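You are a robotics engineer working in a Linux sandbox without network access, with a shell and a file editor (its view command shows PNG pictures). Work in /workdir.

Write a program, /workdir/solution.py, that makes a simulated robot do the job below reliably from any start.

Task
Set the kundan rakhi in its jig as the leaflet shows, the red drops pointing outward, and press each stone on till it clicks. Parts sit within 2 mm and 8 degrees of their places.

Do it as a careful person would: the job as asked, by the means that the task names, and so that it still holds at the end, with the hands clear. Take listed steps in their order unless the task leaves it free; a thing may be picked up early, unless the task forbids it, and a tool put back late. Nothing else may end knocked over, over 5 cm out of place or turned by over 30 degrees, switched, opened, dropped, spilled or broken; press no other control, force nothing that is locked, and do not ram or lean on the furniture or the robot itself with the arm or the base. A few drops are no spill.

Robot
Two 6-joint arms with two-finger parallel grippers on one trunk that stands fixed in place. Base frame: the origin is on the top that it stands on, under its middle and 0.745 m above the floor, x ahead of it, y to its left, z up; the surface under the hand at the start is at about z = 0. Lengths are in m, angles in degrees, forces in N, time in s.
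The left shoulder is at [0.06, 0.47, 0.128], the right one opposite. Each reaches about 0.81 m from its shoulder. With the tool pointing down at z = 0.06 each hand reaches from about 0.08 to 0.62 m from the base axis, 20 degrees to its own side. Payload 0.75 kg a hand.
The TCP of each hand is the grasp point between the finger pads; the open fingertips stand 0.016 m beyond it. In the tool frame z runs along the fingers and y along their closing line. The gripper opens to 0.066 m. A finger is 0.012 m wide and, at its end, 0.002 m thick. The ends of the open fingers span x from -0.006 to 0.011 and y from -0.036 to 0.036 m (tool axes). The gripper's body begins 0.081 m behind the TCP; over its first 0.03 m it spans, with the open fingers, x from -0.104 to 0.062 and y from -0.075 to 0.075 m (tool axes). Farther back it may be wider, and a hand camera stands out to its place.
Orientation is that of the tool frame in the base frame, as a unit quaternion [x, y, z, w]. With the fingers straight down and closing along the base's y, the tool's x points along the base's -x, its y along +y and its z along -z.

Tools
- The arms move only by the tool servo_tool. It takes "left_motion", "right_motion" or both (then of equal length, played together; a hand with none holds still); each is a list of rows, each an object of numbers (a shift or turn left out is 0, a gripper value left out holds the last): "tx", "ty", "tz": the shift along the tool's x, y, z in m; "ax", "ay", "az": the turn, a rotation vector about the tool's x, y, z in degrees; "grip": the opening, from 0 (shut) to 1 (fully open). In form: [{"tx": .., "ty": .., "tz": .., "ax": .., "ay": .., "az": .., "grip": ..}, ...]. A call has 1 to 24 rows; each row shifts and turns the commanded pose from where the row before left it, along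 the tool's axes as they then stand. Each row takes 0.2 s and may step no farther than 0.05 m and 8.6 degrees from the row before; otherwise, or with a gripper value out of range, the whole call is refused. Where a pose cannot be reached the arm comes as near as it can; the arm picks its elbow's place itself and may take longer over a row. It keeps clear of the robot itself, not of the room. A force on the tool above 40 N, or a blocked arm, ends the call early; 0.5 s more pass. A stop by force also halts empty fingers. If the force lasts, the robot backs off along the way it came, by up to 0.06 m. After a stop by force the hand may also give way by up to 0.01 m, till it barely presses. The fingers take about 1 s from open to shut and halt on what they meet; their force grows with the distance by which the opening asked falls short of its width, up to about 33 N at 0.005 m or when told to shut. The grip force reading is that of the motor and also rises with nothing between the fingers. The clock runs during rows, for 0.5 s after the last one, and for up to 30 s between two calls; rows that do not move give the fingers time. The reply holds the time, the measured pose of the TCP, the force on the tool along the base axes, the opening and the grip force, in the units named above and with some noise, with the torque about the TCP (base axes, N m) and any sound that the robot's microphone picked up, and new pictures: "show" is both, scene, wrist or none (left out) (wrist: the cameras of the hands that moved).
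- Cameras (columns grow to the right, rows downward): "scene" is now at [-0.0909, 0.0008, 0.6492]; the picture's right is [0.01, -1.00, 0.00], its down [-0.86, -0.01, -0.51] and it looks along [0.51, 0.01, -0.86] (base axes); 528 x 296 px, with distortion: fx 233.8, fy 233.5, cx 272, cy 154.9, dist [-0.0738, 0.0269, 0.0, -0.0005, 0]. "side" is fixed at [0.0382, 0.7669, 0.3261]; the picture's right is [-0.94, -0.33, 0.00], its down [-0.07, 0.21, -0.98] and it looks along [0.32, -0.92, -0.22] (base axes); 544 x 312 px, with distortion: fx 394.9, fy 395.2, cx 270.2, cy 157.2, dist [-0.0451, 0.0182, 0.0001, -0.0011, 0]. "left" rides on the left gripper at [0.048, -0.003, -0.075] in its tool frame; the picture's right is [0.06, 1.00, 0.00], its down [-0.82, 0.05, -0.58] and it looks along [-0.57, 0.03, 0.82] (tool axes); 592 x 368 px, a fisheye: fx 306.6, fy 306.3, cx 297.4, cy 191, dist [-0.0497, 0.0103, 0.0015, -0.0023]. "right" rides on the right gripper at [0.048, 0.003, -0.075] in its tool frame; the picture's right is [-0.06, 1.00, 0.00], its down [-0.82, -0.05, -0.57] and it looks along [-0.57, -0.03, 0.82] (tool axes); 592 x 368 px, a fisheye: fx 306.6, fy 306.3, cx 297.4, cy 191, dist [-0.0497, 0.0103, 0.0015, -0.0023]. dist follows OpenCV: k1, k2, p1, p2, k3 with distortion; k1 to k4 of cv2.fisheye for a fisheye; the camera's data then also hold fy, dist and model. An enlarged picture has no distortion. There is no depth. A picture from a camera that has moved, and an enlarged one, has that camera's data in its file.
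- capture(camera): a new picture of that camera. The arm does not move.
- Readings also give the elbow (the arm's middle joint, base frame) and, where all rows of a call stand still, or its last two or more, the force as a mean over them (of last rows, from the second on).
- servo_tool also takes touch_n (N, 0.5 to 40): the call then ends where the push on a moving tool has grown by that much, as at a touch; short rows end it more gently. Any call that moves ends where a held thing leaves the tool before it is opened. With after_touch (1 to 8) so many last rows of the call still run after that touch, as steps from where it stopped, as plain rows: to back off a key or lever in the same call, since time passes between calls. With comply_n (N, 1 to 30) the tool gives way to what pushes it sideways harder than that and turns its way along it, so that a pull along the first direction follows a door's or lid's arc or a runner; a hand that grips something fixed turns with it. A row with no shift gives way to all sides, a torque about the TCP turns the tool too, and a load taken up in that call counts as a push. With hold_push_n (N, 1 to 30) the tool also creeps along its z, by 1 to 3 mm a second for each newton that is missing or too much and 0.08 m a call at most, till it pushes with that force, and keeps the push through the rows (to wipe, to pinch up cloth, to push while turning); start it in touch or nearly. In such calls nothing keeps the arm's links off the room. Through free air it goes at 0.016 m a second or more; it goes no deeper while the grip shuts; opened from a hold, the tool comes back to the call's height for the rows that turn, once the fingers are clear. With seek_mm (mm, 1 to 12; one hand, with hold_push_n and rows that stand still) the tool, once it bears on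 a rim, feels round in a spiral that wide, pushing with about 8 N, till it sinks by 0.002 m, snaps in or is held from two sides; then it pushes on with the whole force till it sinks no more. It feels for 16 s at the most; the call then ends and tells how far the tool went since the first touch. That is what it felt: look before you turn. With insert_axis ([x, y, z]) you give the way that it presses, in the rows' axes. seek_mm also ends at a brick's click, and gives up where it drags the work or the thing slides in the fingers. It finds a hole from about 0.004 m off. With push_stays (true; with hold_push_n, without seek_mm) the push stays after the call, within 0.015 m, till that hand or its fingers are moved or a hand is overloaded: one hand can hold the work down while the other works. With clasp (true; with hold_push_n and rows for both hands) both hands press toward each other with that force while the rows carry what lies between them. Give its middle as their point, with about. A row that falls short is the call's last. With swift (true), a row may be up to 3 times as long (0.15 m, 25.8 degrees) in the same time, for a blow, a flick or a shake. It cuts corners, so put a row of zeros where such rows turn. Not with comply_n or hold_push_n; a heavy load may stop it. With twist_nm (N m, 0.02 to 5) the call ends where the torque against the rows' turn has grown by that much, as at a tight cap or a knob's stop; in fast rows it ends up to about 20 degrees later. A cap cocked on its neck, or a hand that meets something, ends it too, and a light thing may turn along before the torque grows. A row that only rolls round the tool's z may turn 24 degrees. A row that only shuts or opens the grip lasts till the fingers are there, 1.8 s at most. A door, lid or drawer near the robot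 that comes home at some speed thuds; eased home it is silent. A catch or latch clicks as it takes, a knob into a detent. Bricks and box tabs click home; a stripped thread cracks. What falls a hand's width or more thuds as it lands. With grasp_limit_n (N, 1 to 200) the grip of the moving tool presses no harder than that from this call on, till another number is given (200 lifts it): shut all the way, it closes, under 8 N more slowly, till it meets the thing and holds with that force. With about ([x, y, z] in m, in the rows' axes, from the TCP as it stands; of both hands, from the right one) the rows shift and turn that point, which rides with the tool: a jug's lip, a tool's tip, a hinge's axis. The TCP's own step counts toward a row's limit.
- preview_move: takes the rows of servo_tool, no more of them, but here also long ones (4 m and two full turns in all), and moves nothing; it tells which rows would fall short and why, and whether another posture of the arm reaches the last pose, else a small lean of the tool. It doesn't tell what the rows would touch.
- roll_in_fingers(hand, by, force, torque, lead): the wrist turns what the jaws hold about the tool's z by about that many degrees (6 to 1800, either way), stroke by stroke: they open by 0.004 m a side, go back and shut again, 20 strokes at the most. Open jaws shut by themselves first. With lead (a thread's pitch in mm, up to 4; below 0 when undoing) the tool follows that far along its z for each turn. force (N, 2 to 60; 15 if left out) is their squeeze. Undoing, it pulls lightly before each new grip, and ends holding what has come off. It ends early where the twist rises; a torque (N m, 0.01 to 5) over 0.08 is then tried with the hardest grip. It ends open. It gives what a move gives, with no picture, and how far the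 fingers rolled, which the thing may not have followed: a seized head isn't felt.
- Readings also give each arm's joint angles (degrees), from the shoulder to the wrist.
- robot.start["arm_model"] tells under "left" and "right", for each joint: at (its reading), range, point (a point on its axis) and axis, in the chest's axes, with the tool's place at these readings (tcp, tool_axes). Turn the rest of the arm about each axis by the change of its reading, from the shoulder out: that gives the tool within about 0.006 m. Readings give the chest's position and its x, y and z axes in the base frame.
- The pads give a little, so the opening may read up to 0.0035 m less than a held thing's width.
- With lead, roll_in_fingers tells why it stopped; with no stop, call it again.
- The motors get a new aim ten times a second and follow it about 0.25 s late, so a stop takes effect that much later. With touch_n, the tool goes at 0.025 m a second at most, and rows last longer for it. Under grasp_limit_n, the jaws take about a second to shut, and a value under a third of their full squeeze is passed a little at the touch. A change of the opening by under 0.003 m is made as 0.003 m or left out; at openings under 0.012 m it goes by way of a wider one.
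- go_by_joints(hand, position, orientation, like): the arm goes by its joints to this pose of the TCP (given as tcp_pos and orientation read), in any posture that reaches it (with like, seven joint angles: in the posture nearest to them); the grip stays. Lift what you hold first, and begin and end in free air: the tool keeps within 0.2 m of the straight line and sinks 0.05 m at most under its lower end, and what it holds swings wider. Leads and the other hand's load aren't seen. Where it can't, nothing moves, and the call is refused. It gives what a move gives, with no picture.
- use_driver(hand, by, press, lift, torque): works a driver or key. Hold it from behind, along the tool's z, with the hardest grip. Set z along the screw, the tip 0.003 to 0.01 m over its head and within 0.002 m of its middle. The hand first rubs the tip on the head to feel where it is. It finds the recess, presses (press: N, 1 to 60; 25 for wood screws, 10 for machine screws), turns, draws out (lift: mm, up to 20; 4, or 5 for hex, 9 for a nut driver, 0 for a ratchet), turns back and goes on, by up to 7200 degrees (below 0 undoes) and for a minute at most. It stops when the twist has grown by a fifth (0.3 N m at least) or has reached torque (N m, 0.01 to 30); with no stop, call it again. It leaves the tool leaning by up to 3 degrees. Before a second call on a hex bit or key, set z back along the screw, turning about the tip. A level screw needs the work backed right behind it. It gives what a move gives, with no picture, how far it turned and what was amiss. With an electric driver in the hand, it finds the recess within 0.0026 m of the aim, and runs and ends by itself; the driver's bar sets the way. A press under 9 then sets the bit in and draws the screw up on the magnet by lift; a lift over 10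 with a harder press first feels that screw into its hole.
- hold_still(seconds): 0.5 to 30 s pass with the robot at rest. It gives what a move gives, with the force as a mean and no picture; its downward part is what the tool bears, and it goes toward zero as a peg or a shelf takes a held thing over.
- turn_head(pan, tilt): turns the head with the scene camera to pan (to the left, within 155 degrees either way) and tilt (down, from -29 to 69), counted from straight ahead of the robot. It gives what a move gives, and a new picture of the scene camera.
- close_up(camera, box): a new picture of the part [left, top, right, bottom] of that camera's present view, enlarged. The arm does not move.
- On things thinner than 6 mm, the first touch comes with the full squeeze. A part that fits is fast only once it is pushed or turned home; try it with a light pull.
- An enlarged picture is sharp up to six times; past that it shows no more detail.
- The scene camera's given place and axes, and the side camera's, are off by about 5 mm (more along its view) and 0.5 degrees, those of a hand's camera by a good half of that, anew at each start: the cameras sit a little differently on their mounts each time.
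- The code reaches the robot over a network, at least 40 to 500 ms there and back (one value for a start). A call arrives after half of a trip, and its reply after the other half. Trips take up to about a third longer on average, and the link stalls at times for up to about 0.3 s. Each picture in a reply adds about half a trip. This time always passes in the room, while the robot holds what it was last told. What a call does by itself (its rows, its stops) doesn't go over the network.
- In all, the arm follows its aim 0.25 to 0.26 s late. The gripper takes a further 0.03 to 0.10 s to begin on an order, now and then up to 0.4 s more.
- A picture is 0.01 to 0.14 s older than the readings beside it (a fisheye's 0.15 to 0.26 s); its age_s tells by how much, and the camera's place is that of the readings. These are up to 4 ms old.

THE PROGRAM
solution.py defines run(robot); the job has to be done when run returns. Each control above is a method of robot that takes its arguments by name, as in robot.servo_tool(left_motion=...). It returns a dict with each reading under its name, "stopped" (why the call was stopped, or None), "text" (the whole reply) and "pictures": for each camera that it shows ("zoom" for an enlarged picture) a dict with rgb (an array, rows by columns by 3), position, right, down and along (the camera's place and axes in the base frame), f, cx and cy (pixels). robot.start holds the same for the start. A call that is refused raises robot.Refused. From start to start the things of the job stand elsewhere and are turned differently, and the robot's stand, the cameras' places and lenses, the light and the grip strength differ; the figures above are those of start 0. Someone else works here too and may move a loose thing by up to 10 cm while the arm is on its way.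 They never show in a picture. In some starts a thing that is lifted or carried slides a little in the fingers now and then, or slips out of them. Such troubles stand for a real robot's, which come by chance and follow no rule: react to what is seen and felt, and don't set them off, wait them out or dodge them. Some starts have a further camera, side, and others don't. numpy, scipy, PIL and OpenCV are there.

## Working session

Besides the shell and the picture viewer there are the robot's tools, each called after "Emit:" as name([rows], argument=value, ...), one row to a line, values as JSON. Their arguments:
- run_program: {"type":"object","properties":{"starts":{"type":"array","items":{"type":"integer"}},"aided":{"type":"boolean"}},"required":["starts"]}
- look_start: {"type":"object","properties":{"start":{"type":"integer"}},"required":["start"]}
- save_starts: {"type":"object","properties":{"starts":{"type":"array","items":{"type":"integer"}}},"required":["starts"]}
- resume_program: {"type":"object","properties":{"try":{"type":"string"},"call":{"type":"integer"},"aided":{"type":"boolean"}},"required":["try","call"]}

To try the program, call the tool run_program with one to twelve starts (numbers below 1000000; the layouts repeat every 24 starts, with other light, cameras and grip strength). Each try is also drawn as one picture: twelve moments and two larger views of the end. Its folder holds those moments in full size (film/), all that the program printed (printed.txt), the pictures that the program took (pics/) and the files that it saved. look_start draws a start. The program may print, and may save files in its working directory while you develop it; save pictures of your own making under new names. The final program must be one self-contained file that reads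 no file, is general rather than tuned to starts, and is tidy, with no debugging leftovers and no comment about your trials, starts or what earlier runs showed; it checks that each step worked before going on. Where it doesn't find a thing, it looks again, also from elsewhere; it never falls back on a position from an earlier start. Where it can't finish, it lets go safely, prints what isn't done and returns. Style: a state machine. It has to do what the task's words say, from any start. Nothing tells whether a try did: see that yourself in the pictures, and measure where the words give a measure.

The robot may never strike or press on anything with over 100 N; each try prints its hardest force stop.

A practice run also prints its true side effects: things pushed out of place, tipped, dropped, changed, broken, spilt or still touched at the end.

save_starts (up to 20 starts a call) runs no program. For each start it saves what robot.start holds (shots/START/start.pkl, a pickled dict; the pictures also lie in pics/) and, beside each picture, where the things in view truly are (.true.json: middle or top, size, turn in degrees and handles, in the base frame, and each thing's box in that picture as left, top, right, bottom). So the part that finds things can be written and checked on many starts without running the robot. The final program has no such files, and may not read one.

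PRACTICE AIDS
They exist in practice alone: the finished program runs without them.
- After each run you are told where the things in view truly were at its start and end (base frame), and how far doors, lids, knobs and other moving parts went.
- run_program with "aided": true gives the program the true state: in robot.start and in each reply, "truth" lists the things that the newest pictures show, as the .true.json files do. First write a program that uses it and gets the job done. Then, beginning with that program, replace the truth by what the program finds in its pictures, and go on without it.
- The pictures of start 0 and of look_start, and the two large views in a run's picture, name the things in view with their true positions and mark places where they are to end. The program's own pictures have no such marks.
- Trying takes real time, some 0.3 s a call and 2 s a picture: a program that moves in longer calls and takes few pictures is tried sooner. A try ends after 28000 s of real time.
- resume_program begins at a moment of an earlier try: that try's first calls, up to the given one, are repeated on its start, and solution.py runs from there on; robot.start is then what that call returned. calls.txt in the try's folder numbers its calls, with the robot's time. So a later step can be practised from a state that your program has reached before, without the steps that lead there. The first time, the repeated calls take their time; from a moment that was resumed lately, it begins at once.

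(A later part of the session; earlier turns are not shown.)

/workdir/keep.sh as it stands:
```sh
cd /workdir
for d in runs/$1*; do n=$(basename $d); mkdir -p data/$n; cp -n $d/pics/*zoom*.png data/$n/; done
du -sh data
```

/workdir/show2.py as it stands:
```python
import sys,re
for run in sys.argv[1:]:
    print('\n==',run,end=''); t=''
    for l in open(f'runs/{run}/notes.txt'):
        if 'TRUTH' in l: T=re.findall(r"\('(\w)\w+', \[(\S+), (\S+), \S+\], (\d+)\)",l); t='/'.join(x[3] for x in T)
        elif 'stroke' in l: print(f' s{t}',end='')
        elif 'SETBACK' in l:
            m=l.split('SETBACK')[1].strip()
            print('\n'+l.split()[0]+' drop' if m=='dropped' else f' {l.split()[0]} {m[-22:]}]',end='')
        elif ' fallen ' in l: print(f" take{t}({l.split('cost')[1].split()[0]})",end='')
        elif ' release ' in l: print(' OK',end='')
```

```bash
cd /workdir && cat src/[a-z]_*.py rec.py topple3.py > solution.py && python3 -m py_compile solution.py && cat src/f_plan.py && cat src/g_job.py
```

```text
# ------------------------------------------------------------------- planning

# Corners of the gripper's body in the tool frame.
BODY = np.array(list(product((-104, 62), (-75, 75), (-81, -111))), float)
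LEAFLET_FOOT = 165.0
LEAFLET_SLOPE = np.tan(25 * DEGREE)

# Heights over the backing's felt.
ON_STAND, ON_MAT, TRAVEL_HEIGHT = -7.0, -17.0, 42.0

# How much wider than a part the fingers open: in a tight spot, to take it, and to look at it.
NARROW, WIDE, CLEAR = 6.0, 14.0, 25.0

# Strokes of the shut fingertips, ahead of a fallen part's rear and over its foot:
# to slide it, to tip it from its flank onto its base, and to lift it off its face.
SLIDING, TIPPING, LIFTING = ((-5.5, 2), (11, 1.5)), ((-5.5, 5.8), (10.5, 9.6)), ((-5.5, 2), (0, 2.7), (9.5, 8.7))


def strain(arm, tool, backing):
    """How awkward a pose is for an arm; infinite if it is out of reach or too near the leaflet or the table."""
    body = carry(tool, BODY) - backing[:3, 3]
    if (body[:, 0] > LEAFLET_FOOT + LEAFLET_SLOPE * (body[:, 2] + FELT_HEIGHT)).any() or body[:, 2].min() < 15:
        return np.inf
    joints = arm.joints_for(tool)
    if joints is None:
        return np.inf
    return (max(arm.chain.stretch(tool) - 555, 0) / 16) ** 2 + (joints[5] / (150 * DEGREE)) ** 4


def grasps_of(kind):
    """Poses of the tool on a part, each with its cost, the upright ones first."""
    tilts, flips = sorted(range(-32, 33, 4), key=abs), (0, 180) if kind.tips[0] else (0,)
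    for tilt, side, flip in product(tilts, range(0, 360, kind.period), flips):
        tips = turn(z=side) @ shift(*kind.tips) @ shift(z=3.5 * abs(np.sin(tilt * DEGREE)))
        yield (tilt / (8 if kind.is_stone else 11)) ** 2, tips @ turn(z=flip) @ turn(y=tilt) @ DOWN @ shift(*-FINGERTIP)


def best_seat(arm, kind, seat, grasp, backing):
    """Of a seat's equal turns, the easiest one that keeps the fingers off the borders, and its strain."""
    turns = [seat @ turn(z=angle) for angle in range(0, 360, kind.period)]
    return min(((strain(arm, backing @ turned @ grasp, backing), turned) for turned in turns
                if abs((turned @ grasp)[:2, 1] @ seat[:2, 3]) <= 0.4 * np.hypot(*seat[:2, 3])),
               key=lambda option: option[0], default=(np.inf, seat))


class Relief:
    """The heights of some solids that stand on a floor, millimetre by millimetre and with one to spare."""

    HALF = 1000

    def __init__(self, floor, solids):
        heights = np.full((2 * self.HALF,) * 2, floor, np.float32)
        for solid in sorted(solids, key=lambda solid: solid.top):
            cv2.fillConvexPoly(heights, cv2.convexHull(self.cells(solid.corners)), max(solid.top, floor))
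        self.floor, self.heights = floor, cv2.dilate(heights, np.ones((3, 3)))

    def cells(self, points):
        return np.round(points[:, :2] + self.HALF).astype(np.int32)

    def under(self, points):
        """How far it lies under points."""
        x, y = self.cells(points).T
        return points[:, 2] - self.heights[y, x]

    def clearances(self, tool, width, spare):
        """How far it stays under the fingers' ends while they close to a width from some way more."""
        points = [(across * (5 + 0.27 * up), side * (width / 2 + 0.5 + out * (spare / 2 + 0.45 * up)), -up)
                  for across, side, out, up in product((-1, 0, 1), (-1, 1), (0, 0.5, 1), (0, 4, 8, 12))]
        return self.under(carry(tool, FINGERTIP + points))


def depth_under_tie(stone, backing):
    """How far a stone lies within the fan in which a tie hangs down from the jig, where a grip would catch the tie."""
    across, along = abs(carry(inverse(backing), stone[:3, 3])[:2])
    return max(min(90 - along, 14 + 0.4 * (along - 50) - across), 0)


def likeness(tool, failed):
    """The cost of turning the tool as in tries that have failed."""
    return 3 * sum(np.linalg.norm(vector_of(inverse(other) @ tool)[3:]) < 10 * DEGREE for other in failed)


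def best_grasp(arm, kind, part, seat, backing, failed, relief=None):
    """The grasp with which an arm best takes a part and sets it on its seat, and its cost.
    Grasps cost more if they are like those that have failed, or if something is in the fingers' way."""
    best = np.inf, None
    for cost, grasp in grasps_of(kind):
        cost += likeness(part @ grasp, failed)
        if relief:
            cost += np.clip(-relief.clearances(part @ grasp, 2 * kind.half, NARROW), 0, 4).sum()
        if cost < best[0]:
            cost += strain(arm, part @ grasp, backing)
        if cost < best[0]:
            cost += best_seat(arm, kind, seat, grasp, backing)[0]
        if cost < best[0]:
            best = cost, grasp
    return best


def best_stroke(arm, kind, part, backing, failed, relief):
    """The tool's poses along a stroke that moves a part into the open, and a toppled one toward its base, or None."""
    corners = np.vstack([solid.corners for solid in moved(kind.shape, part)])
    foot = shift(*carry(part, (0, 0, STONE_TOP / 2))[:2], relief.floor)
    path = SLIDING if not is_toppled(part) else TIPPING if lean(part) < 110 else LIFTING
    bases = [-part[:2, 2]] if lean(part) < 165 else [(part @ turn(z=flank))[:2, 0] for flank in FLANKS]
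    best = np.inf, None
    for (x, y), veer in product(bases, range(-165, 181, 15)):
        way = foot @ turn(z=np.arctan2(y, x) / DEGREE + veer)
        rear = way @ shift(carry(inverse(way), corners)[:, 0].min())
        landing = rear @ shift(10 + kind.half, 0, 2.5)
        struck, crowded = (np.mean(relief.under(carry(landing, circle(kind.half + spare) @ np.eye(2, 3))) < 0)
                           for spare in (-1, 9))
        detour = is_toppled(part) * abs(veer) / 6 + 20 * crowded + depth_under_tie(landing, backing) / 2
        for side, tilt, aside in product((90, -90), range(-30, 31, 10), (0, 3, -3)) if not struck else ():
            hand = turn(z=side) @ turn(y=tilt) @ DOWN @ shift(*-FINGERTIP)
            stroke = [rear @ shift(ahead, aside, up) @ hand for ahead, up in path]
            cost = detour + (tilt / 12) ** 2 + abs(aside) / 2 + likeness(stroke[0], failed)
            if cost < best[0] and all(relief.clearances(tool, 0, 2).min() > 0 for tool in stroke):
                best = min(best, (cost + strain(arm, stroke[0], backing), stroke), key=lambda option: option[0])
    return best[1]


def facing(arm, point, rotation, distance, clear=8):
    """The tool's pose at which its camera sees a point from a distance, some way clear of the fingertips."""
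    ray = FINGERTIP + [clear, 0, 0] - arm.mount[:3, 3]
    return shift(*point) @ rotation @ shift(*-arm.mount[:3, 3] - ray * distance / np.linalg.norm(ray))


def raised(tool):
    """A tool's pose, lifted till the fingertips pass over everything."""
    lowest = carry(tool, FINGERTIP + [[0, 35, 0], [0, -35, 0]])[:, 2].min()
    return shift(z=max(FELT_HEIGHT + TRAVEL_HEIGHT - lowest, 0)) @ tool


def view_from(arm, side, point, backing, distance, clear):
    """An easy pose that shows a point, from about a given side."""
    options = []
    for yaw, tilt in product(range(-173, 180, 30), [(0, 0), *circle(18, 4)]):
        tool = raised(facing(arm, point, turn(z=side + yaw) @ DOWN @ turn(*tilt), distance, clear))
        options.append((strain(arm, tool, backing) + (yaw / 90) ** 2 + np.hypot(*tilt) / 6, tool))
    cost, tool = min(options, key=lambda option: option[0])
    return tool if cost < np.inf else None


def varied_views(arm, backing, count):
    """Poses that show the backing with the joints set as differently as can be, the easiest first."""
    options = []
    tilts = [(0, 0), (20, 0), (-20, 0), (0, 20), (0, -25), (15, -20), (-15, -20), (15, 20), (-15, 20), (0, 35)]
    for yaw, tilt, distance in product(range(-173, 180, 30), tilts, (150, 190)):
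        tool = facing(arm, backing[:3, 3], turn(z=yaw) @ DOWN @ turn(*tilt), distance)
        tips = carry(tool, FINGERTIP + [[0, 36, 0], [0, -36, 0]])
        cost = strain(arm, tool, backing) if tips[:, 2].min() > backing[2, 3] + 35 else np.inf
        if cost < 6:
            options.append((cost + np.hypot(*tilt) / 10 - distance / 100, arm.joints_for(tool), tool))
    chosen = sorted(options, key=lambda option: option[0])[:1]
    while len(chosen) < min(count, len(options)):
        chosen.append(max(options, key=lambda option: min(
            np.linalg.norm((option[1] - other[1]) * [1, 1, 1, 1, 1, 0.4]) for other in chosen)))
    return [tool for _, _, tool in chosen[:1] + sorted(chosen[1:], key=lambda option: option[1][5])]


# -------------------------------------------------------------- state machine

CHART_HEIGHT = 19.0
HEAD_TURNS = ((0, 57), (35, 57), (-35, 57), (0, 40), (0, 69), (70, 57), (-70, 57))
JIG_WIDTH = 100.0
SEARCH_REACH = 55.0
MOST_DOUBT = 14
MOST_NUDGES = 15
MOST_SETBACKS = 12


class Job:
    """Each state is a method that does its step, checks it and returns the next state."""

    def __init__(self, robot):
        self.robot = robot
        self.arms = [Arm(robot, side) for side in ("left", "right")]
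        self.arm = None
        self.jig = None
        self.stands = []        # what the head camera first saw standing about
        self.patches = []       # what it saw last, less the parts that have been picked since
        self.backings = {}      # the backing's pose by each arm's own measure
        self.misses = 0         # how often in a row it was not seen there
        self.begin(0)

    def begin(self, step):
        self.step = step        # the leaflet's step that is being done
        self.setbacks = 0
        self.picks = []         # the patches that have been taken for the part
        self.spots = []         # where it is still to be looked for, and from which side
        self.failed = []        # the tool's poses at setbacks
        self.part = None        # the part's pose where it lies, or lay last
        self.fallen = False     # whether that may be anywhere but flat on its stand
        self.nudges = 0         # how often it has been nudged since it fell
        self.grasp = None       # the tool's pose on the part, as planned
        self.held = None        # the part's pose in the tool frame, while it is held
        self.seat = None        # the part's pose on the backing
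        self.tries = 0          # how often it has been brought there in this grip
        self.placed = False     # whether it has been let go there
        self.rejections = 0     # how often it was then seen not to sit
        self.tamps = 0          # how often it has been pressed since it was let go

    def run(self):
        state = self.survey
        state = self.robot.resume(self) or state  #D
        while state and self.setbacks < MOST_SETBACKS + 3:
            self.robot.mark(self, state)  #D
            try:
                state = state()
            except (Setback, self.robot.Refused) as setback:
                print(f"Step {self.step + 1}: {setback}")
                self.robot.say("SETBACK", setback)  #D
                self.setbacks += 1
                self.failed += [self.arm.tool] if self.arm else []
                state = self.recover if self.setbacks < MOST_SETBACKS and self.step < len(LEAFLET) else self.finish
        if self.step < len(LEAFLET):
            print("Not done:", ", ".join(kind.name for kind, _ in LEAFLET[self.step:]))

    @property
    def kind(self):
        return LEAFLET[self.step][0]

    @property
    def backing(self):
        return self.backing_for(self.arm)

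    def backing_for(self, arm):
        return self.backings.get(arm, shift(*self.jig[:2], FELT_HEIGHT))

    def built(self):
        """The parts that are set, on the backing. Borders have play, so only stones tell its place."""
        return [solid for kind, seat in LEAFLET[:self.step]
                for solid in moved(kind.shape if kind.is_stone else untraced(kind.shape), seat)]

    def rakhi(self):
        return moved(BACKING + self.built(), self.backing)

    def place_of(self, patch, arm):
        """The pose, by an arm's own measure, of a part on its stand that the head camera has seen."""
        return shift(*(patch.middle - self.jig)[:2], ON_STAND) @ levelled(self.backing_for(arm))

    def relief(self):
        """What stands around the part: the rakhi and the stands, with the parts that are still on them."""
        solids = self.rakhi()
        for stand in self.stands:
            top = STONE_TOP if stand.count_near(self.patches, 8) else -1
            solids += moved([loft("wood", (square(stand.width / 2 - 1), top))], self.place_of(stand, self.arm))
        lowest = min(solid.corners[:, 2].min() for solid in moved(self.kind.shape, self.part))
        mat = self.backing[2, 3] + ON_MAT
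        return Relief(lowest if lowest > mat + 5 else mat, solids)

    def is_holding(self):
        return self.held is not None and abs(self.arm.width + 1.2 - 2 * self.kind.half) < 2

    def off_seat(self, part):
        """How far a pose of the part is from its seat: aside, above and turned."""
        off = inverse(self.backing @ self.seat) @ part
        return np.hypot(*off[:2, 3]), off[2, 3], abs(wrapped(heading(off), self.kind.period))

    def over_seat(self, height):
        """The tool's pose that holds the part over its seat. An outer stone has to pass close by
        the crystal border, so it is held a little outward and left to its stud to draw in."""
        outward = self.seat[:2, 3] / max(np.hypot(*self.seat[:2, 3]), 1) * min(0.3 + 0.3 * self.tries, 1.2)
        return self.backing @ shift(*outward, height) @ self.seat @ inverse(self.held)

    # Moves and looks that several states share.

    def travel(self, goal, opening=None):
        self.arm.go(raised(self.arm.tool), raised(goal), goal, opening=opening)

    def reach(self, goal, opening=None):
        """Goes straight to a pose if it is close by, and over the top if not."""
        if np.linalg.norm((goal - self.arm.tool)[:2, 3]) > 20 or abs(heading(inverse(self.arm.tool) @ goal)) > 15:
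            self.travel(goal, opening)
        else:
            self.arm.go(goal, opening=opening)

    def let_go(self):
        arm = self.arm
        if arm.width < 2 * self.kind.half + 3:
            arm.grip(self.kind.loose)
        self.part, self.held = levelled(arm.tool @ self.held), None
        arm.go(shift(z=20) @ arm.tool)
        arm.grip(2 * self.kind.half + CLEAR)

    def sight(self, shape, guess, radius, uncertainty, reach, around=(), behind=(), **search):
        view = self.arm.look(guess[:3, 3], radius + reach)
        fit = find_shape(view, shape, guess, uncertainty, reach,
                         around=[*self.arm.fingers(), *around, *view.backdrop(behind)], **search)
        self.robot.sighted(self, view, guess, fit)  #D
        return view, fit

    def sight_part(self, guess, uncertainty, reach, **search):
        """The part's pose close to a guess, or None. A picture tells distance poorly, so the guess has a say."""
        view, fit = self.sight(self.kind.shape, guess, self.kind.radius, uncertainty, reach, **search)
< truncated lines 299-451 >
...seat, False
        return self.locate

    def calibrate(self):
        """Learns the arm's errors from views of the backing and of its own fingers."""
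        arm, shape = self.arm, BACKING + self.built()
        calibration = Calibration(arm, self.backing)
        views = varied_views(arm, self.backing, 10)
        for tool in views:
            self.travel(shift(*calibration.backing[:3, 3] - calibration.first[:3, 3]) @ tool, FULL_OPENING)
            if calibration.sightings:
                view, fit = self.sight(shape, calibration.backing, 52, spread(5, 3), 10,
                                       headings=(-2, 0, 2), rises=(-4, 0, 4))
            else:
                view, fit = self.sight(shape, calibration.backing, 50, spread(15, 6), 30,
                                       headings=range(-42, 43, 6), rises=range(-18, 19, 6))
                fit = fit_shape(view, shape, fit.pose, spread(15, 6), arm.fingers(), reaches=(14, 8, 5, 3, 3))
            if fit.support > FAIR_SUPPORT:
                calibration.add(view, fit)
        if len(calibration.sightings) < 5:
            raise Setback("the backing is not seen")
        ray = FINGERTIP - arm.mount[:3, 3]
        self.travel(pose(views[0][:3, :3], calibration.backing[:3, 3]) @ shift(*-FINGERTIP - 0.55 * ray))
        for opening in (45, 30):
            arm.grip(opening)
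            view = arm.look(carry(arm.tool, FINGERTIP), 32)
            fit = find_shape(view, finger_shape(arm.width), arm.tool, spread(4, 0.4), 10,
                             rises=(-6, -3, 0, 3, 6), around=moved(shape, calibration.backing))
            self.robot.say("   fingers", deg(vector_of(inverse(arm.tool) @ fit.pose)), round(fit.support, 2), fit.edges)  #D
            if fit.support > FAIR_SUPPORT:
                calibration.add(view, fit, of_fingers=True)
        self.backings[arm] = calibration.backing
        self.robot.say("  offsets", np.degrees(arm.offsets), "mount", deg(vector_of(inverse(arm.given_mount) @ arm.mount)), "B", deg(vector_of(self.backing)))  #D
        return self.choose

    def locate(self):
        """Finds the part on its stand with the hand camera."""
        kind = self.kind
        self.travel(shift(z=35) @ self.part @ self.grasp, 2 * kind.half + WIDE)
        view, fit = self.sight(kind.shape, self.part, kind.radius, spread((18, 18, 1), (0.5, 0.5, 90)), 18,
                               headings=kind.headings)
        if fit.support < FAIR_SUPPORT or not view.has_colours(kind, fit.pose):
            raise Setback(f"the {kind.name} is not on its stand")
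        self.part = levelled(fit.pose)
        return self.take

    def search(self):
        """Looks for a part that has fallen or been moved, spot by spot. It may have fallen into its place."""
        self.part, self.fallen = self.find_part(*self.spots.pop(0)), True
        if self.part is None:
            if self.spots:
                return self.search
            raise Setback(f"the {self.kind.name} is not found along its way")
        self.spots.clear()
        if is_toppled(self.part):
            return self.nudge
        aside, above, turned = self.off_seat(self.part)
        self.placed = aside < 2.5 and above < 2 and turned < 8 and lean(self.part) < 5 and self.rejections < 2
        return self.inspect if self.placed else self.take

    def nudge(self):
        """Rolls a toppled stone, or slides a part out of a tight spot, with the fingertips, to look for it anew."""
        arm, kind, thought = self.arm, self.kind, self.part
        self.nudges += 1
        stroke = best_stroke(arm, kind, thought, self.backing, self.failed, self.relief())
        if stroke is None or self.nudges > MOST_NUDGES:
            self.part = None
            raise Setback(f"the {kind.name} cannot be taken as it lies")
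        self.travel(shift(z=25) @ stroke[0], 2 * kind.half + CLEAR)
        self.correct_part()
        start, *rest = (shift(*(self.part - thought)[:2, 3]) @ tool for tool in stroke)
        arm.grip(0)
        arm.settle(start, FINGERTIP, aside=1.5, height=0.8, cramped=True)
        arm.go(*rest)
        self.robot.say("   stroke", arm.gap(rest[-1], FINGERTIP), "lean", round(lean(self.part)), "tilt", round(180 - lean(start)))  #D
        self.failed.append(start)
        return self.recover

    def take(self):
        """Grips the part at the right height."""
        arm, kind = self.arm, self.kind
        opening = self.plan_grasp()
        if opening is None:
            return self.nudge
        self.reach(shift(z=14) @ self.part @ self.grasp, opening)
        for slack in (0, 0.2, 0.5, 1, np.inf):
            self.correct_part()
            arm.settle(self.part @ self.grasp, FINGERTIP, aside=0.9, height=0.5, cramped=self.fallen)
            self.correct_part()
            self.held, self.tries, arm.clicked = inverse(self.grasp), 0, False
            arm.grip(0)
            if not self.is_holding():
                raise Setback(f"the fingers did not close on the {kind.name}")
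            sunk = -arm.gap(self.part @ self.grasp, FINGERTIP)[2]
            self.robot.say("   width", round(arm.width - 2 * kind.half, 1), "sunk", round(sunk, 1))  #D
            if -0.7 - slack < sunk < 1.3 + slack:
                break
            arm.grip(opening)
            self.held = None
        self.held = inverse(arm.tool) @ self.part
        self.held[1, 3] = 0
        return self.bring

    def plan_grasp(self):
        """Settles the grasp and the turn of the seat; tells how wide the fingers may open, if they have room."""
        kind, seat = LEAFLET[self.step]
        relief = self.relief() if self.fallen else None
        _, grasp = best_grasp(self.arm, kind, self.part, seat, self.backing, self.failed, relief)
        if grasp is None:
            self.part = None
            raise Setback(f"the {kind.name} is out of this arm's reach")
        self.grasp, self.seat = grasp, best_seat(self.arm, kind, seat, grasp, self.backing)[1]
        if relief: self.robot.say("   fallen", deg(vector_of(inverse(self.backing) @ self.part)), "lean", round(lean(self.part)), "cost", round(_, 1), "clearance", np.array([relief.clearances(self.part @ grasp, 2 * kind.half, w).min() for w in (WIDE, NARROW)]), "tilt", round(180 - lean(grasp)))  #D
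        if not relief:
            return 2 * kind.half + WIDE
        wide, narrow = (relief.clearances(self.part @ grasp, 2 * kind.half, spare).min()
                        for spare in (WIDE + 3, NARROW))
        on_mat = relief.floor < self.backing[2, 3] + ON_MAT + 1
        if on_mat and (narrow < -3.5 or kind.is_stone and depth_under_tie(self.part, self.backing) > 0):
            return None
        self.grasp = shift(z=np.clip(0.2 - narrow, 0, 1.2)) @ grasp
        return 2 * kind.half + (WIDE if wide > 0.3 else NARROW)

    def correct_part(self):
        scale = 2 if self.fallen else 1
        part = self.sight_part(self.part, spread(2, (0.5, 0.5, 3)) * scale ** 2, 3 * scale, behind=self.rakhi())
        if part is None:
            raise Setback(f"the {self.kind.name} is not between the fingers")
        self.part = at_rest(part) if self.fallen else levelled(part)

    def bring(self):
        """Carries the part to just over its seat."""
        arm, kind = self.arm, self.kind
        self.tries += 1
        arm.go(shift(z=12) @ arm.tool)
        for _ in range(3):
            _, self.seat = best_seat(arm, kind, LEAFLET[self.step][1], inverse(self.held), self.backing)
            self.reach(self.over_seat(kind.hover + 12))
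            if self.sight_held():
                break
        self.sight_backing()
        arm.settle(self.over_seat(kind.hover), self.held[:3, 3], aside=0.6, height=1.0)
        if not self.sight_held():
            raise Setback(f"the {kind.name} has slid in the fingers")
        self.robot.say("   hover", self.off_seat_now())  #D
        return self.press if kind.is_stone else self.lower

    def off_seat_now(self):  #D
        return deg(vector_of(inverse(self.backing @ self.seat) @ self.arm.tool @ self.held))  #D

    def lower(self):
        """Lowers a border or the tile over its step."""
        arm = self.arm
        arm.creep(self.over_seat(1.5), self.held[:3, 3], aside=0.7, height=0.7, steps=10, stride=3.0)
        self.robot.say("   lowered", self.off_seat_now(), arm.push)  #D
        aside, above, _ = self.off_seat(arm.tool @ self.held)
        if above > 3.7 + 0.4 * self.tries or aside > (0.75 + 0.15 * self.tries if above > 2.6 else 2):
            raise Setback(f"the {self.kind.name} does not go over its step")
        return self.release

    def press(self):
        """Presses a stone on its stud till it clicks."""
        arm = self.arm
        arm.creep(self.over_seat(1.0), self.held[:3, 3], aside=1.5, height=1.0, steps=10, stride=3.0)
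        self.robot.say("   lowered", self.off_seat_now(), arm.push)  #D
        if self.off_seat(arm.tool @ self.held)[1] > STUD_HEIGHT + 0.15 * self.tries and not arm.clicked:
            raise Setback(f"the {self.kind.name} does not get down to its stud")
        arm.push_till_click(self.held[:3, 3], most=22, opening=self.kind.loose)
        aside, above, _ = self.off_seat(arm.tool @ self.held)
        if arm.clicked or self.tries > 1 and aside < 3 and above < 2:
            return self.release
        raise Setback(f"the {self.kind.name} did not click")

    def release(self):
        self.placed = True
        self.let_go()
        return self.inspect

    def inspect(self):
        """Checks that the part sits in its place, and that a stone has clicked."""
        arm, kind = self.arm, self.kind
        aside, turned = self.sight_seated()
        if not arm.clicked and (aside > 0.9 or turned > 5):
            # What lies askew may seem to sit from one side, but not from two.
            arm.go(shift(*arm.tool[:3, 1] * 40 + [0, 0, 10]) @ arm.tool)
            second = self.sight_seated()
            aside, turned = second if aside == np.inf else np.maximum((aside, turned), second)
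        if kind.is_stone and not arm.clicked and aside < 2.5 and self.tamps < 2:
            return self.tamp
        if not (arm.clicked or aside < 1.7 and turned < 7):
            self.placed, self.rejections, self.tamps = False, self.rejections + 1, 0
            raise Setback(f"the {kind.name} does not sit in its place")
        if kind.is_stone and not arm.clicked:
            print(f"Not sure: a {kind.name} sits on its stud, but no click was heard")
        self.begin(self.step + 1)
        return self.choose

    def tamp(self):
        """Presses a stone that sits loose on its stud with the fingertips."""
        arm = self.arm
        self.tamps += 1
        top = carry(self.backing @ self.seat, (0, 0, STONE_TOP + 1))
        goal = pose((self.backing @ self.seat @ self.grasp)[:3, :3], top) @ shift(*-FINGERTIP)
        self.reach(shift(z=22) @ goal, opening=0)
        arm.settle(shift(z=4) @ goal, FINGERTIP, aside=0.6, height=1.0)
        arm.creep(goal, FINGERTIP, aside=1.5, height=0.7, steps=8, stride=3.0)
        arm.push_till_click(FINGERTIP, most=29)
        arm.go(shift(z=15) @ arm.tool)
        arm.grip(2 * self.kind.half + CLEAR)
        return self.inspect

    def review(self):
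        """Looks the whole rakhi over, since setting one part may have shifted another."""
        unseen = range(len(LEAFLET))
        for tool in varied_views(self.arm, self.backing, 4):
            self.travel(tool, FULL_OPENING)
            view = self.sight_backing()
            unseen = [step for step in unseen if not self.shows_in_place(view, step)]
            if not unseen:
                break
        for step in unseen:
            print(f"Not done: the {LEAFLET[step][0].name} of step {step + 1} is not seen in its place")
        return self.finish

    def put_down(self):
        """Lays the part on the mat, best behind the jig, to take it anew."""
        arm, kind = self.arm, self.kind
        options = []
        for way, angle in product(range(-150, 181, 30), range(0, 360, 45)):
            spot = turn(z=way) @ shift(JIG_WIDTH / 2 + 1.4 * kind.half + 15, 0, ON_MAT + 1.5) @ turn(z=angle)
            tool = shift(*self.backing[:3, 3]) @ spot @ inverse(self.held)
            options.append((strain(arm, tool, self.backing) + abs(way) / 30, tool))
        goal = min(options, key=lambda option: option[0])[1]
        self.travel(shift(z=14) @ goal)
        arm.settle(goal, FINGERTIP, aside=3, height=1.0)
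        self.let_go()
        self.fallen = True
        return self.take if self.setbacks < MOST_SETBACKS else self.finish

    def recover(self):
        """Gets the hand clear after a setback and takes the step up again from where it stands."""
        if self.held is not None and (self.arm.clicked or self.placed):
            return self.release
        if self.held is not None and not self.is_holding():
            self.let_go()
        if self.held is None and self.arm:
            self.arm.go(raised(self.arm.tool))
        if self.misses > 1:
            self.misses = 0
            return self.survey
        if self.held is not None:
            return self.bring if self.tries < 4 else self.put_down
        if self.placed:
            self.reach(shift(z=20 + 3 * self.setbacks) @ self.backing @ self.seat @ self.grasp,
                       2 * self.kind.half + CLEAR)
            return self.inspect
        if self.part is not None:
            home = self.place_of(self.picks[-1], self.arm)
            self.spots, self.part = spots_along(self.part, home, self.backing), None
        return self.search if self.spots else self.survey

    def finish(self):
        """Lets go of what is still held and takes the hands clear."""
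        if self.is_holding() and not self.arm.clicked and self.setbacks <= MOST_SETBACKS:
            return self.put_down
        if self.held is not None:
            self.let_go()
        for arm in self.arms:
            park(arm)
        return None


def park(arm):
    place = shift(*arm.chain.shoulder + [270, 0, 130]) @ DOWN
    if np.linalg.norm(arm.tool[:3, 3] - place[:3, 3]) > 30:
        arm.go(shift(z=max(130 - arm.tool[2, 3], 0)) @ arm.tool, place)


def spots_along(lost, home, backing):
    """Where a part may lie that was lost between its stand and the backing, each from two sides, the nearest first."""
    way = np.linspace(home[:2, 3], backing[:2, 3], int(np.hypot(*(backing - home)[:2, 3]) / (1.5 * SEARCH_REACH)) + 2)
    spots = sorted([lost[:2, 3], *way], key=lambda spot: np.hypot(*spot - lost[:2, 3]))
    return [(np.r_[spot, home[2, 3]], side) for side in (0, 180) for spot in spots]


def jig_among(patches):
    jig = min(patches, key=lambda patch: patch.doubt(JIG_WIDTH, "red"), default=None)
    return jig if jig and jig.doubt(JIG_WIDTH, "red") < 5 else None


def run(robot):
    robot = Rec(robot)  #D
    try: Job(robot).run()  #D
    except Done: pass  #D
    finally: robot.save()  #D
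    return  #D
    Job(robot).run()
```

Emit:
run_program(starts=[1,4,9,15], aided=true)

```text
start 1: the program ran to its end; ended at 257 s after 158 calls; force stops 0; side effects: none; picture: runs/048_start1/film.png
truly, at the start (base frame, m): crystal border middle [0.385, 0.145, 0.023], turned -90.0 degrees; ball chain border middle [0.303, 0.22, 0.023], turned -90.0 degrees; ruby border middle [0.385, 0.22, 0.023], turned -90.0 degrees; centre tile middle [0.315, 0.147, 0.022], turned -90.0 degrees; drop stone middle [0.408, -0.095, 0.024], turned 0.0 degrees; drop stone middle [0.408, -0.175, 0.024], turned 0.0 degrees; drop stone middle [0.364, -0.135, 0.024], turned 0.0 degrees; drop stone middle [0.32, -0.215, 0.024], turned 0.0 degrees; round stone middle [0.405, -0.135, 0.024], turned -90.0 degrees; round stone middle [0.361, -0.215, 0.024], turned -90.0 degrees; round stone middle [0.317, -0.095, 0.024], turned -90.0 degrees; round stone middle [0.317, -0.175, 0.024], turned -90.0 degrees; round stone middle [0.361, -0.175, 0.024], turned -90.0 degrees; rakhi backing middle [0.298, 0.015, 0.034], turned -90.0 degrees; rakhi tie middle [0.255, 0.119, 0.014]; rakhi board middle [0.323, 0.015, 0.014], turned -90.0 degrees
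truly, at the end (base frame, m): crystal border middle [0.385, 0.145, 0.023], turned -90.0 degrees; ball chain border middle [0.303, 0.22, 0.023], turned -90.0 degrees; ruby border middle [0.385, 0.22, 0.023], turned -90.0 degrees; centre tile middle [0.315, 0.147, 0.022], turned -90.0 degrees; drop stone middle [0.408, -0.095, 0.024], turned 0.0 degrees; drop stone middle [0.408, -0.175, 0.024], turned 0.0 degrees; drop stone middle [0.276, -0.007, 0.031], turned -135.0 degrees; drop stone middle [0.32, -0.215, 0.024], turned 0.0 degrees; round stone middle [0.405, -0.135, 0.024], turned -90.0 degrees; round stone middle [0.361, -0.215, 0.024], turned -90.0 degrees; round stone middle [0.317, -0.095, 0.024], turned -90.0 degrees; round stone middle [0.307, -0.04, 0.014], turned -144.0 degrees; round stone middle [0.361, -0.175, 0.024], turned -90.0 degrees; rakhi backing middle [0.298, 0.015, 0.034], turned -90.0 degrees; rakhi tie middle [0.258, -0.088, 0.014]; rakhi board middle [0.323, 0.015, 0.014], turned -90.0 degrees
Step 9: dropped
Step 10: dropped
Step 10: the green stone cannot be taken as it lies

start 4: the program ran to its end; ended at 1011 s after 590 calls; force stops 0; side effects: none; picture: runs/048_start4/film.png
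truly, at the start (base frame, m): crystal border middle [0.335, -0.005, 0.023], turned -90.0 degrees; ball chain border middle [0.253, 0.07, 0.023], turned -90.0 degrees; ruby border middle [0.335, 0.07, 0.023], turned -90.0 degrees; centre tile middle [0.265, -0.003, 0.022], turned -90.0 degrees; drop stone middle [0.358, -0.245, 0.024], turned 0.0 degrees; drop stone middle [0.358, -0.325, 0.024], turned 0.0 degrees; drop stone middle [0.314, -0.285, 0.024], turned 0.0 degrees; drop stone middle [0.27, -0.365, 0.024], turned 0.0 degrees; round stone middle [0.355, -0.285, 0.024], turned -90.0 degrees; round stone middle [0.311, -0.365, 0.024], turned -90.0 degrees; round stone middle [0.267, -0.245, 0.024], turned -90.0 degrees; round stone middle [0.267, -0.325, 0.024], turned -90.0 degrees; round stone middle [0.311, -0.325, 0.024], turned -90.0 degrees; rakhi tie middle [0.208, -0.237, 0.014]; rakhi backing middle [0.248, -0.135, 0.034], turned -90.0 degrees; orange t-shirt middle [0.271, 0.304, 0.032], its own corners (two of the hem, then the upper outer ends) [[0.192, 0.3, 0.001], [0.264, 0.308, 0.001], [0.32, 0.206, 0.001], [0.216, 0.381, 0.001]], the middle of its top edge [0.355, 0.282, 0.005], 20% lying open
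truly, at the end (base frame, m): crystal border middle [0.335, -0.005, 0.023], turned -90.0 degrees; ball chain border middle [0.253, 0.07, 0.023], turned -90.0 degrees; ruby border middle [0.335, 0.07, 0.023], turned -90.0 degrees; centre tile middle [0.265, -0.003, 0.022], turned -90.0 degrees; drop stone middle [0.226, -0.156, 0.031], turned -137.0 degrees; drop stone middle [0.358, -0.325, 0.024], turned 0.0 degrees; drop stone middle [0.314, -0.285, 0.024], turned 0.0 degrees; drop stone middle [0.27, -0.365, 0.024], turned 0.0 degrees; round stone middle [0.324, -0.128, 0.014], turned -2.0 degrees; round stone middle [0.247, -0.172, 0.031], turned 132.0 degrees; round stone middle [0.286, -0.137, 0.031], turned 89.0 degrees; round stone middle [0.25, -0.098, 0.031], turned -180.0 degrees; round stone middle [0.312, -0.325, 0.024], turned -90.0 degrees; orange t-shirt middle [0.271, 0.304, 0.032], its own corners (two of the hem, then the upper outer ends) [[0.192, 0.3, 0.001], [0.264, 0.308, 0.001], [0.32, 0.206, 0.001], [0.216, 0.381, 0.001]], the middle of its top edge [0.355, 0.282, 0.005], 20% lying open; rakhi tie middle [0.213, -0.238, 0.014]; rakhi backing middle [0.249, -0.135, 0.034], turned -92.0 degrees
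Step 9: dropped
Step 9: dropped
Step 10: dropped
Step 11: dropped
Step 12: dropped
Step 13: dropped
Step 13: the green stone does not get down to its stud
Step 13: the green stone does not get down to its stud
Step 13: the green stone does not get down to its stud
Step 13: the green stone does not get down to its stud
Step 13: the hand does not get to its place
Step 13: the hand does not get to its place
Step 13: the hand does not get to its place
Step 13: the hand does not get to its place
Step 13: the hand does not get to its place
Step 13: the hand does not get to its place
Step 13: the hand does not get to its place
Step 13: the hand does not get to its place
Not done: green stone

start 9: the program ran to its end; ended at 842 s after 561 calls; force stops 0; side effects: none; picture: runs/048_start9/film.png
truly, at the start (base frame, m): crystal border middle [0.385, 0.145, 0.023], turned -90.0 degrees; ball chain border middle [0.303, 0.22, 0.023], turned -90.0 degrees; ruby border middle [0.385, 0.22, 0.023], turned -90.0 degrees; centre tile middle [0.315, 0.147, 0.022], turned -90.0 degrees; drop stone middle [0.408, -0.095, 0.024], turned 0.0 degrees; drop stone middle [0.408, -0.175, 0.024], turned 0.0 degrees; drop stone middle [0.364, -0.135, 0.024], turned 0.0 degrees; drop stone middle [0.32, -0.215, 0.024], turned 0.0 degrees; round stone middle [0.405, -0.135, 0.024], turned -90.0 degrees; round stone middle [0.361, -0.215, 0.024], turned -90.0 degrees; round stone middle [0.317, -0.095, 0.024], turned -90.0 degrees; round stone middle [0.317, -0.175, 0.024], turned -90.0 degrees; round stone middle [0.361, -0.175, 0.024], turned -90.0 degrees; rakhi backing middle [0.298, 0.015, 0.034], turned -90.0 degrees; rakhi tie middle [0.255, 0.119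, 0.014]; rakhi board middle [0.323, 0.015, 0.014], turned -90.0 degrees
truly, at the end (base frame, m): crystal border middle [0.385, 0.145, 0.023], turned -90.0 degrees; ball chain border middle [0.303, 0.22, 0.023], turned -90.0 degrees; ruby border middle [0.385, 0.22, 0.023], turned -90.0 degrees; centre tile middle [0.315, 0.147, 0.022], turned -90.0 degrees; drop stone middle [0.408, -0.095, 0.024], turned 0.0 degrees; drop stone middle [0.408, -0.175, 0.024], turned 0.0 degrees; drop stone middle [0.276, -0.006, 0.031], turned -136.0 degrees; drop stone middle [0.32, -0.215, 0.024], turned 0.0 degrees; round stone middle [0.298, 0.052, 0.031], turned 137.0 degrees; round stone middle [0.335, 0.015, 0.031], turned -135.0 degrees; round stone middle [0.261, 0.016, 0.031], turned -3.0 degrees; round stone middle [0.298, -0.022, 0.031], turned -45.0 degrees; round stone middle [0.361, -0.175, 0.024], turned -90.0 degrees; orange t-shirt middle [0.321, 0.454, 0.032], its own corners (two of the hem, then the upper outer ends) [[0.242, 0.45, 0.001], [0.314, 0.458, 0.001], [0.37, 0.356, 0.001], [0.266, 0.531, 0.001]], the middle of its top edge [0.405, 0.432, 0.005], 20% lying open; rakhi tie middle [0.255, 0.118, 0.014]
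Step 9: dropped
Step 9: dropped
Step 10: dropped
Step 11: dropped
Step 11: dropped
Step 11: the green stone does not get down to its stud
Step 12: dropped
Step 13: dropped

start 15: the program ran to its end; ended at 849 s after 503 calls; force stops 0; side effects: none; picture: runs/048_start15/film.png
truly, at the start (base frame, m): crystal border middle [0.385, 0.045, 0.023], turned -90.0 degrees; ball chain border middle [0.303, 0.12, 0.023], turned -90.0 degrees; ruby border middle [0.385, 0.12, 0.023], turned -90.0 degrees; centre tile middle [0.315, 0.047, 0.022], turned -90.0 degrees; drop stone middle [0.408, -0.195, 0.024], turned 0.0 degrees; drop stone middle [0.408, -0.275, 0.024], turned 0.0 degrees; drop stone middle [0.364, -0.235, 0.024], turned 0.0 degrees; drop stone middle [0.32, -0.315, 0.024], turned 0.0 degrees; round stone middle [0.405, -0.235, 0.024], turned -90.0 degrees; round stone middle [0.361, -0.315, 0.024], turned -90.0 degrees; round stone middle [0.317, -0.195, 0.024], turned -90.0 degrees; round stone middle [0.317, -0.275, 0.024], turned -90.0 degrees; round stone middle [0.361, -0.275, 0.024], turned -90.0 degrees; rakhi tie middle [0.255, 0.019, 0.014]; rakhi backing middle [0.298, -0.085, 0.034], turned -90.0 degrees; rakhi board middle [0.323, -0.085, 0.014], turned -90.0 degrees
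truly, at the end (base frame, m): crystal border middle [0.385, 0.045, 0.023], turned -90.0 degrees; ball chain border middle [0.303, 0.12, 0.023], turned -90.0 degrees; ruby border middle [0.385, 0.12, 0.023], turned -90.0 degrees; centre tile middle [0.315, 0.047, 0.022], turned -90.0 degrees; drop stone middle [0.276, -0.108, 0.031], turned -134.0 degrees; drop stone middle [0.408, -0.275, 0.024], turned 0.0 degrees; drop stone middle [0.364, -0.235, 0.024], turned 0.0 degrees; drop stone middle [0.32, -0.315, 0.024], turned 0.0 degrees; round stone middle [0.261, -0.086, 0.031], turned 45.0 degrees; round stone middle [0.298, -0.123, 0.031], turned -90.0 degrees; round stone middle [0.335, -0.085, 0.031], turned -136.0 degrees; round stone middle [0.297, -0.048, 0.031], turned 138.0 degrees; round stone middle [0.361, -0.275, 0.024], turned -90.0 degrees; orange t-shirt middle [0.321, 0.355, 0.032], its own corners (two of the hem, then the upper outer ends) [[0.242, 0.35, 0.001], [0.314, 0.358, 0.001], [0.37, 0.256, 0.001], [0.266, 0.431, 0.001]], the middle of its top edge [0.405, 0.332, 0.005], 20% lying open; rakhi tie middle [0.253, -0.186, 0.014]; rakhi backing middle [0.298, -0.085, 0.034], turned -89.0 degrees
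Step 9: dropped
Step 10: dropped
Step 11: dropped
Step 12: dropped
Step 13: dropped
```

```bash
cd /workdir && sh keep.sh 048 2>&1 | tail -1; cp -r src old/src_048 2>/dev/null; python3 show2.py 048_start4 | tail -60 | cut -c1-220
```

```text
3.5G	data

== 048_start4
[57 drop take0(0.4)
[77 drop s180 s90 take0(0.2) OK
[156 drop s180 s145 s90 take0(0.0) OK
[247 drop s90 take0(0.0) s0 take0(0.0) OK
[322 drop s90 take0(0.0) OK
[393 drop take0(0.1) s0 take0(0.1) [436 t get down to its stud] [446 t get down to its stud] [456 t get down to its stud] [466 t get down to its stud] [481 s not get to its place] [496 s not get to its place] [511 s not 
```

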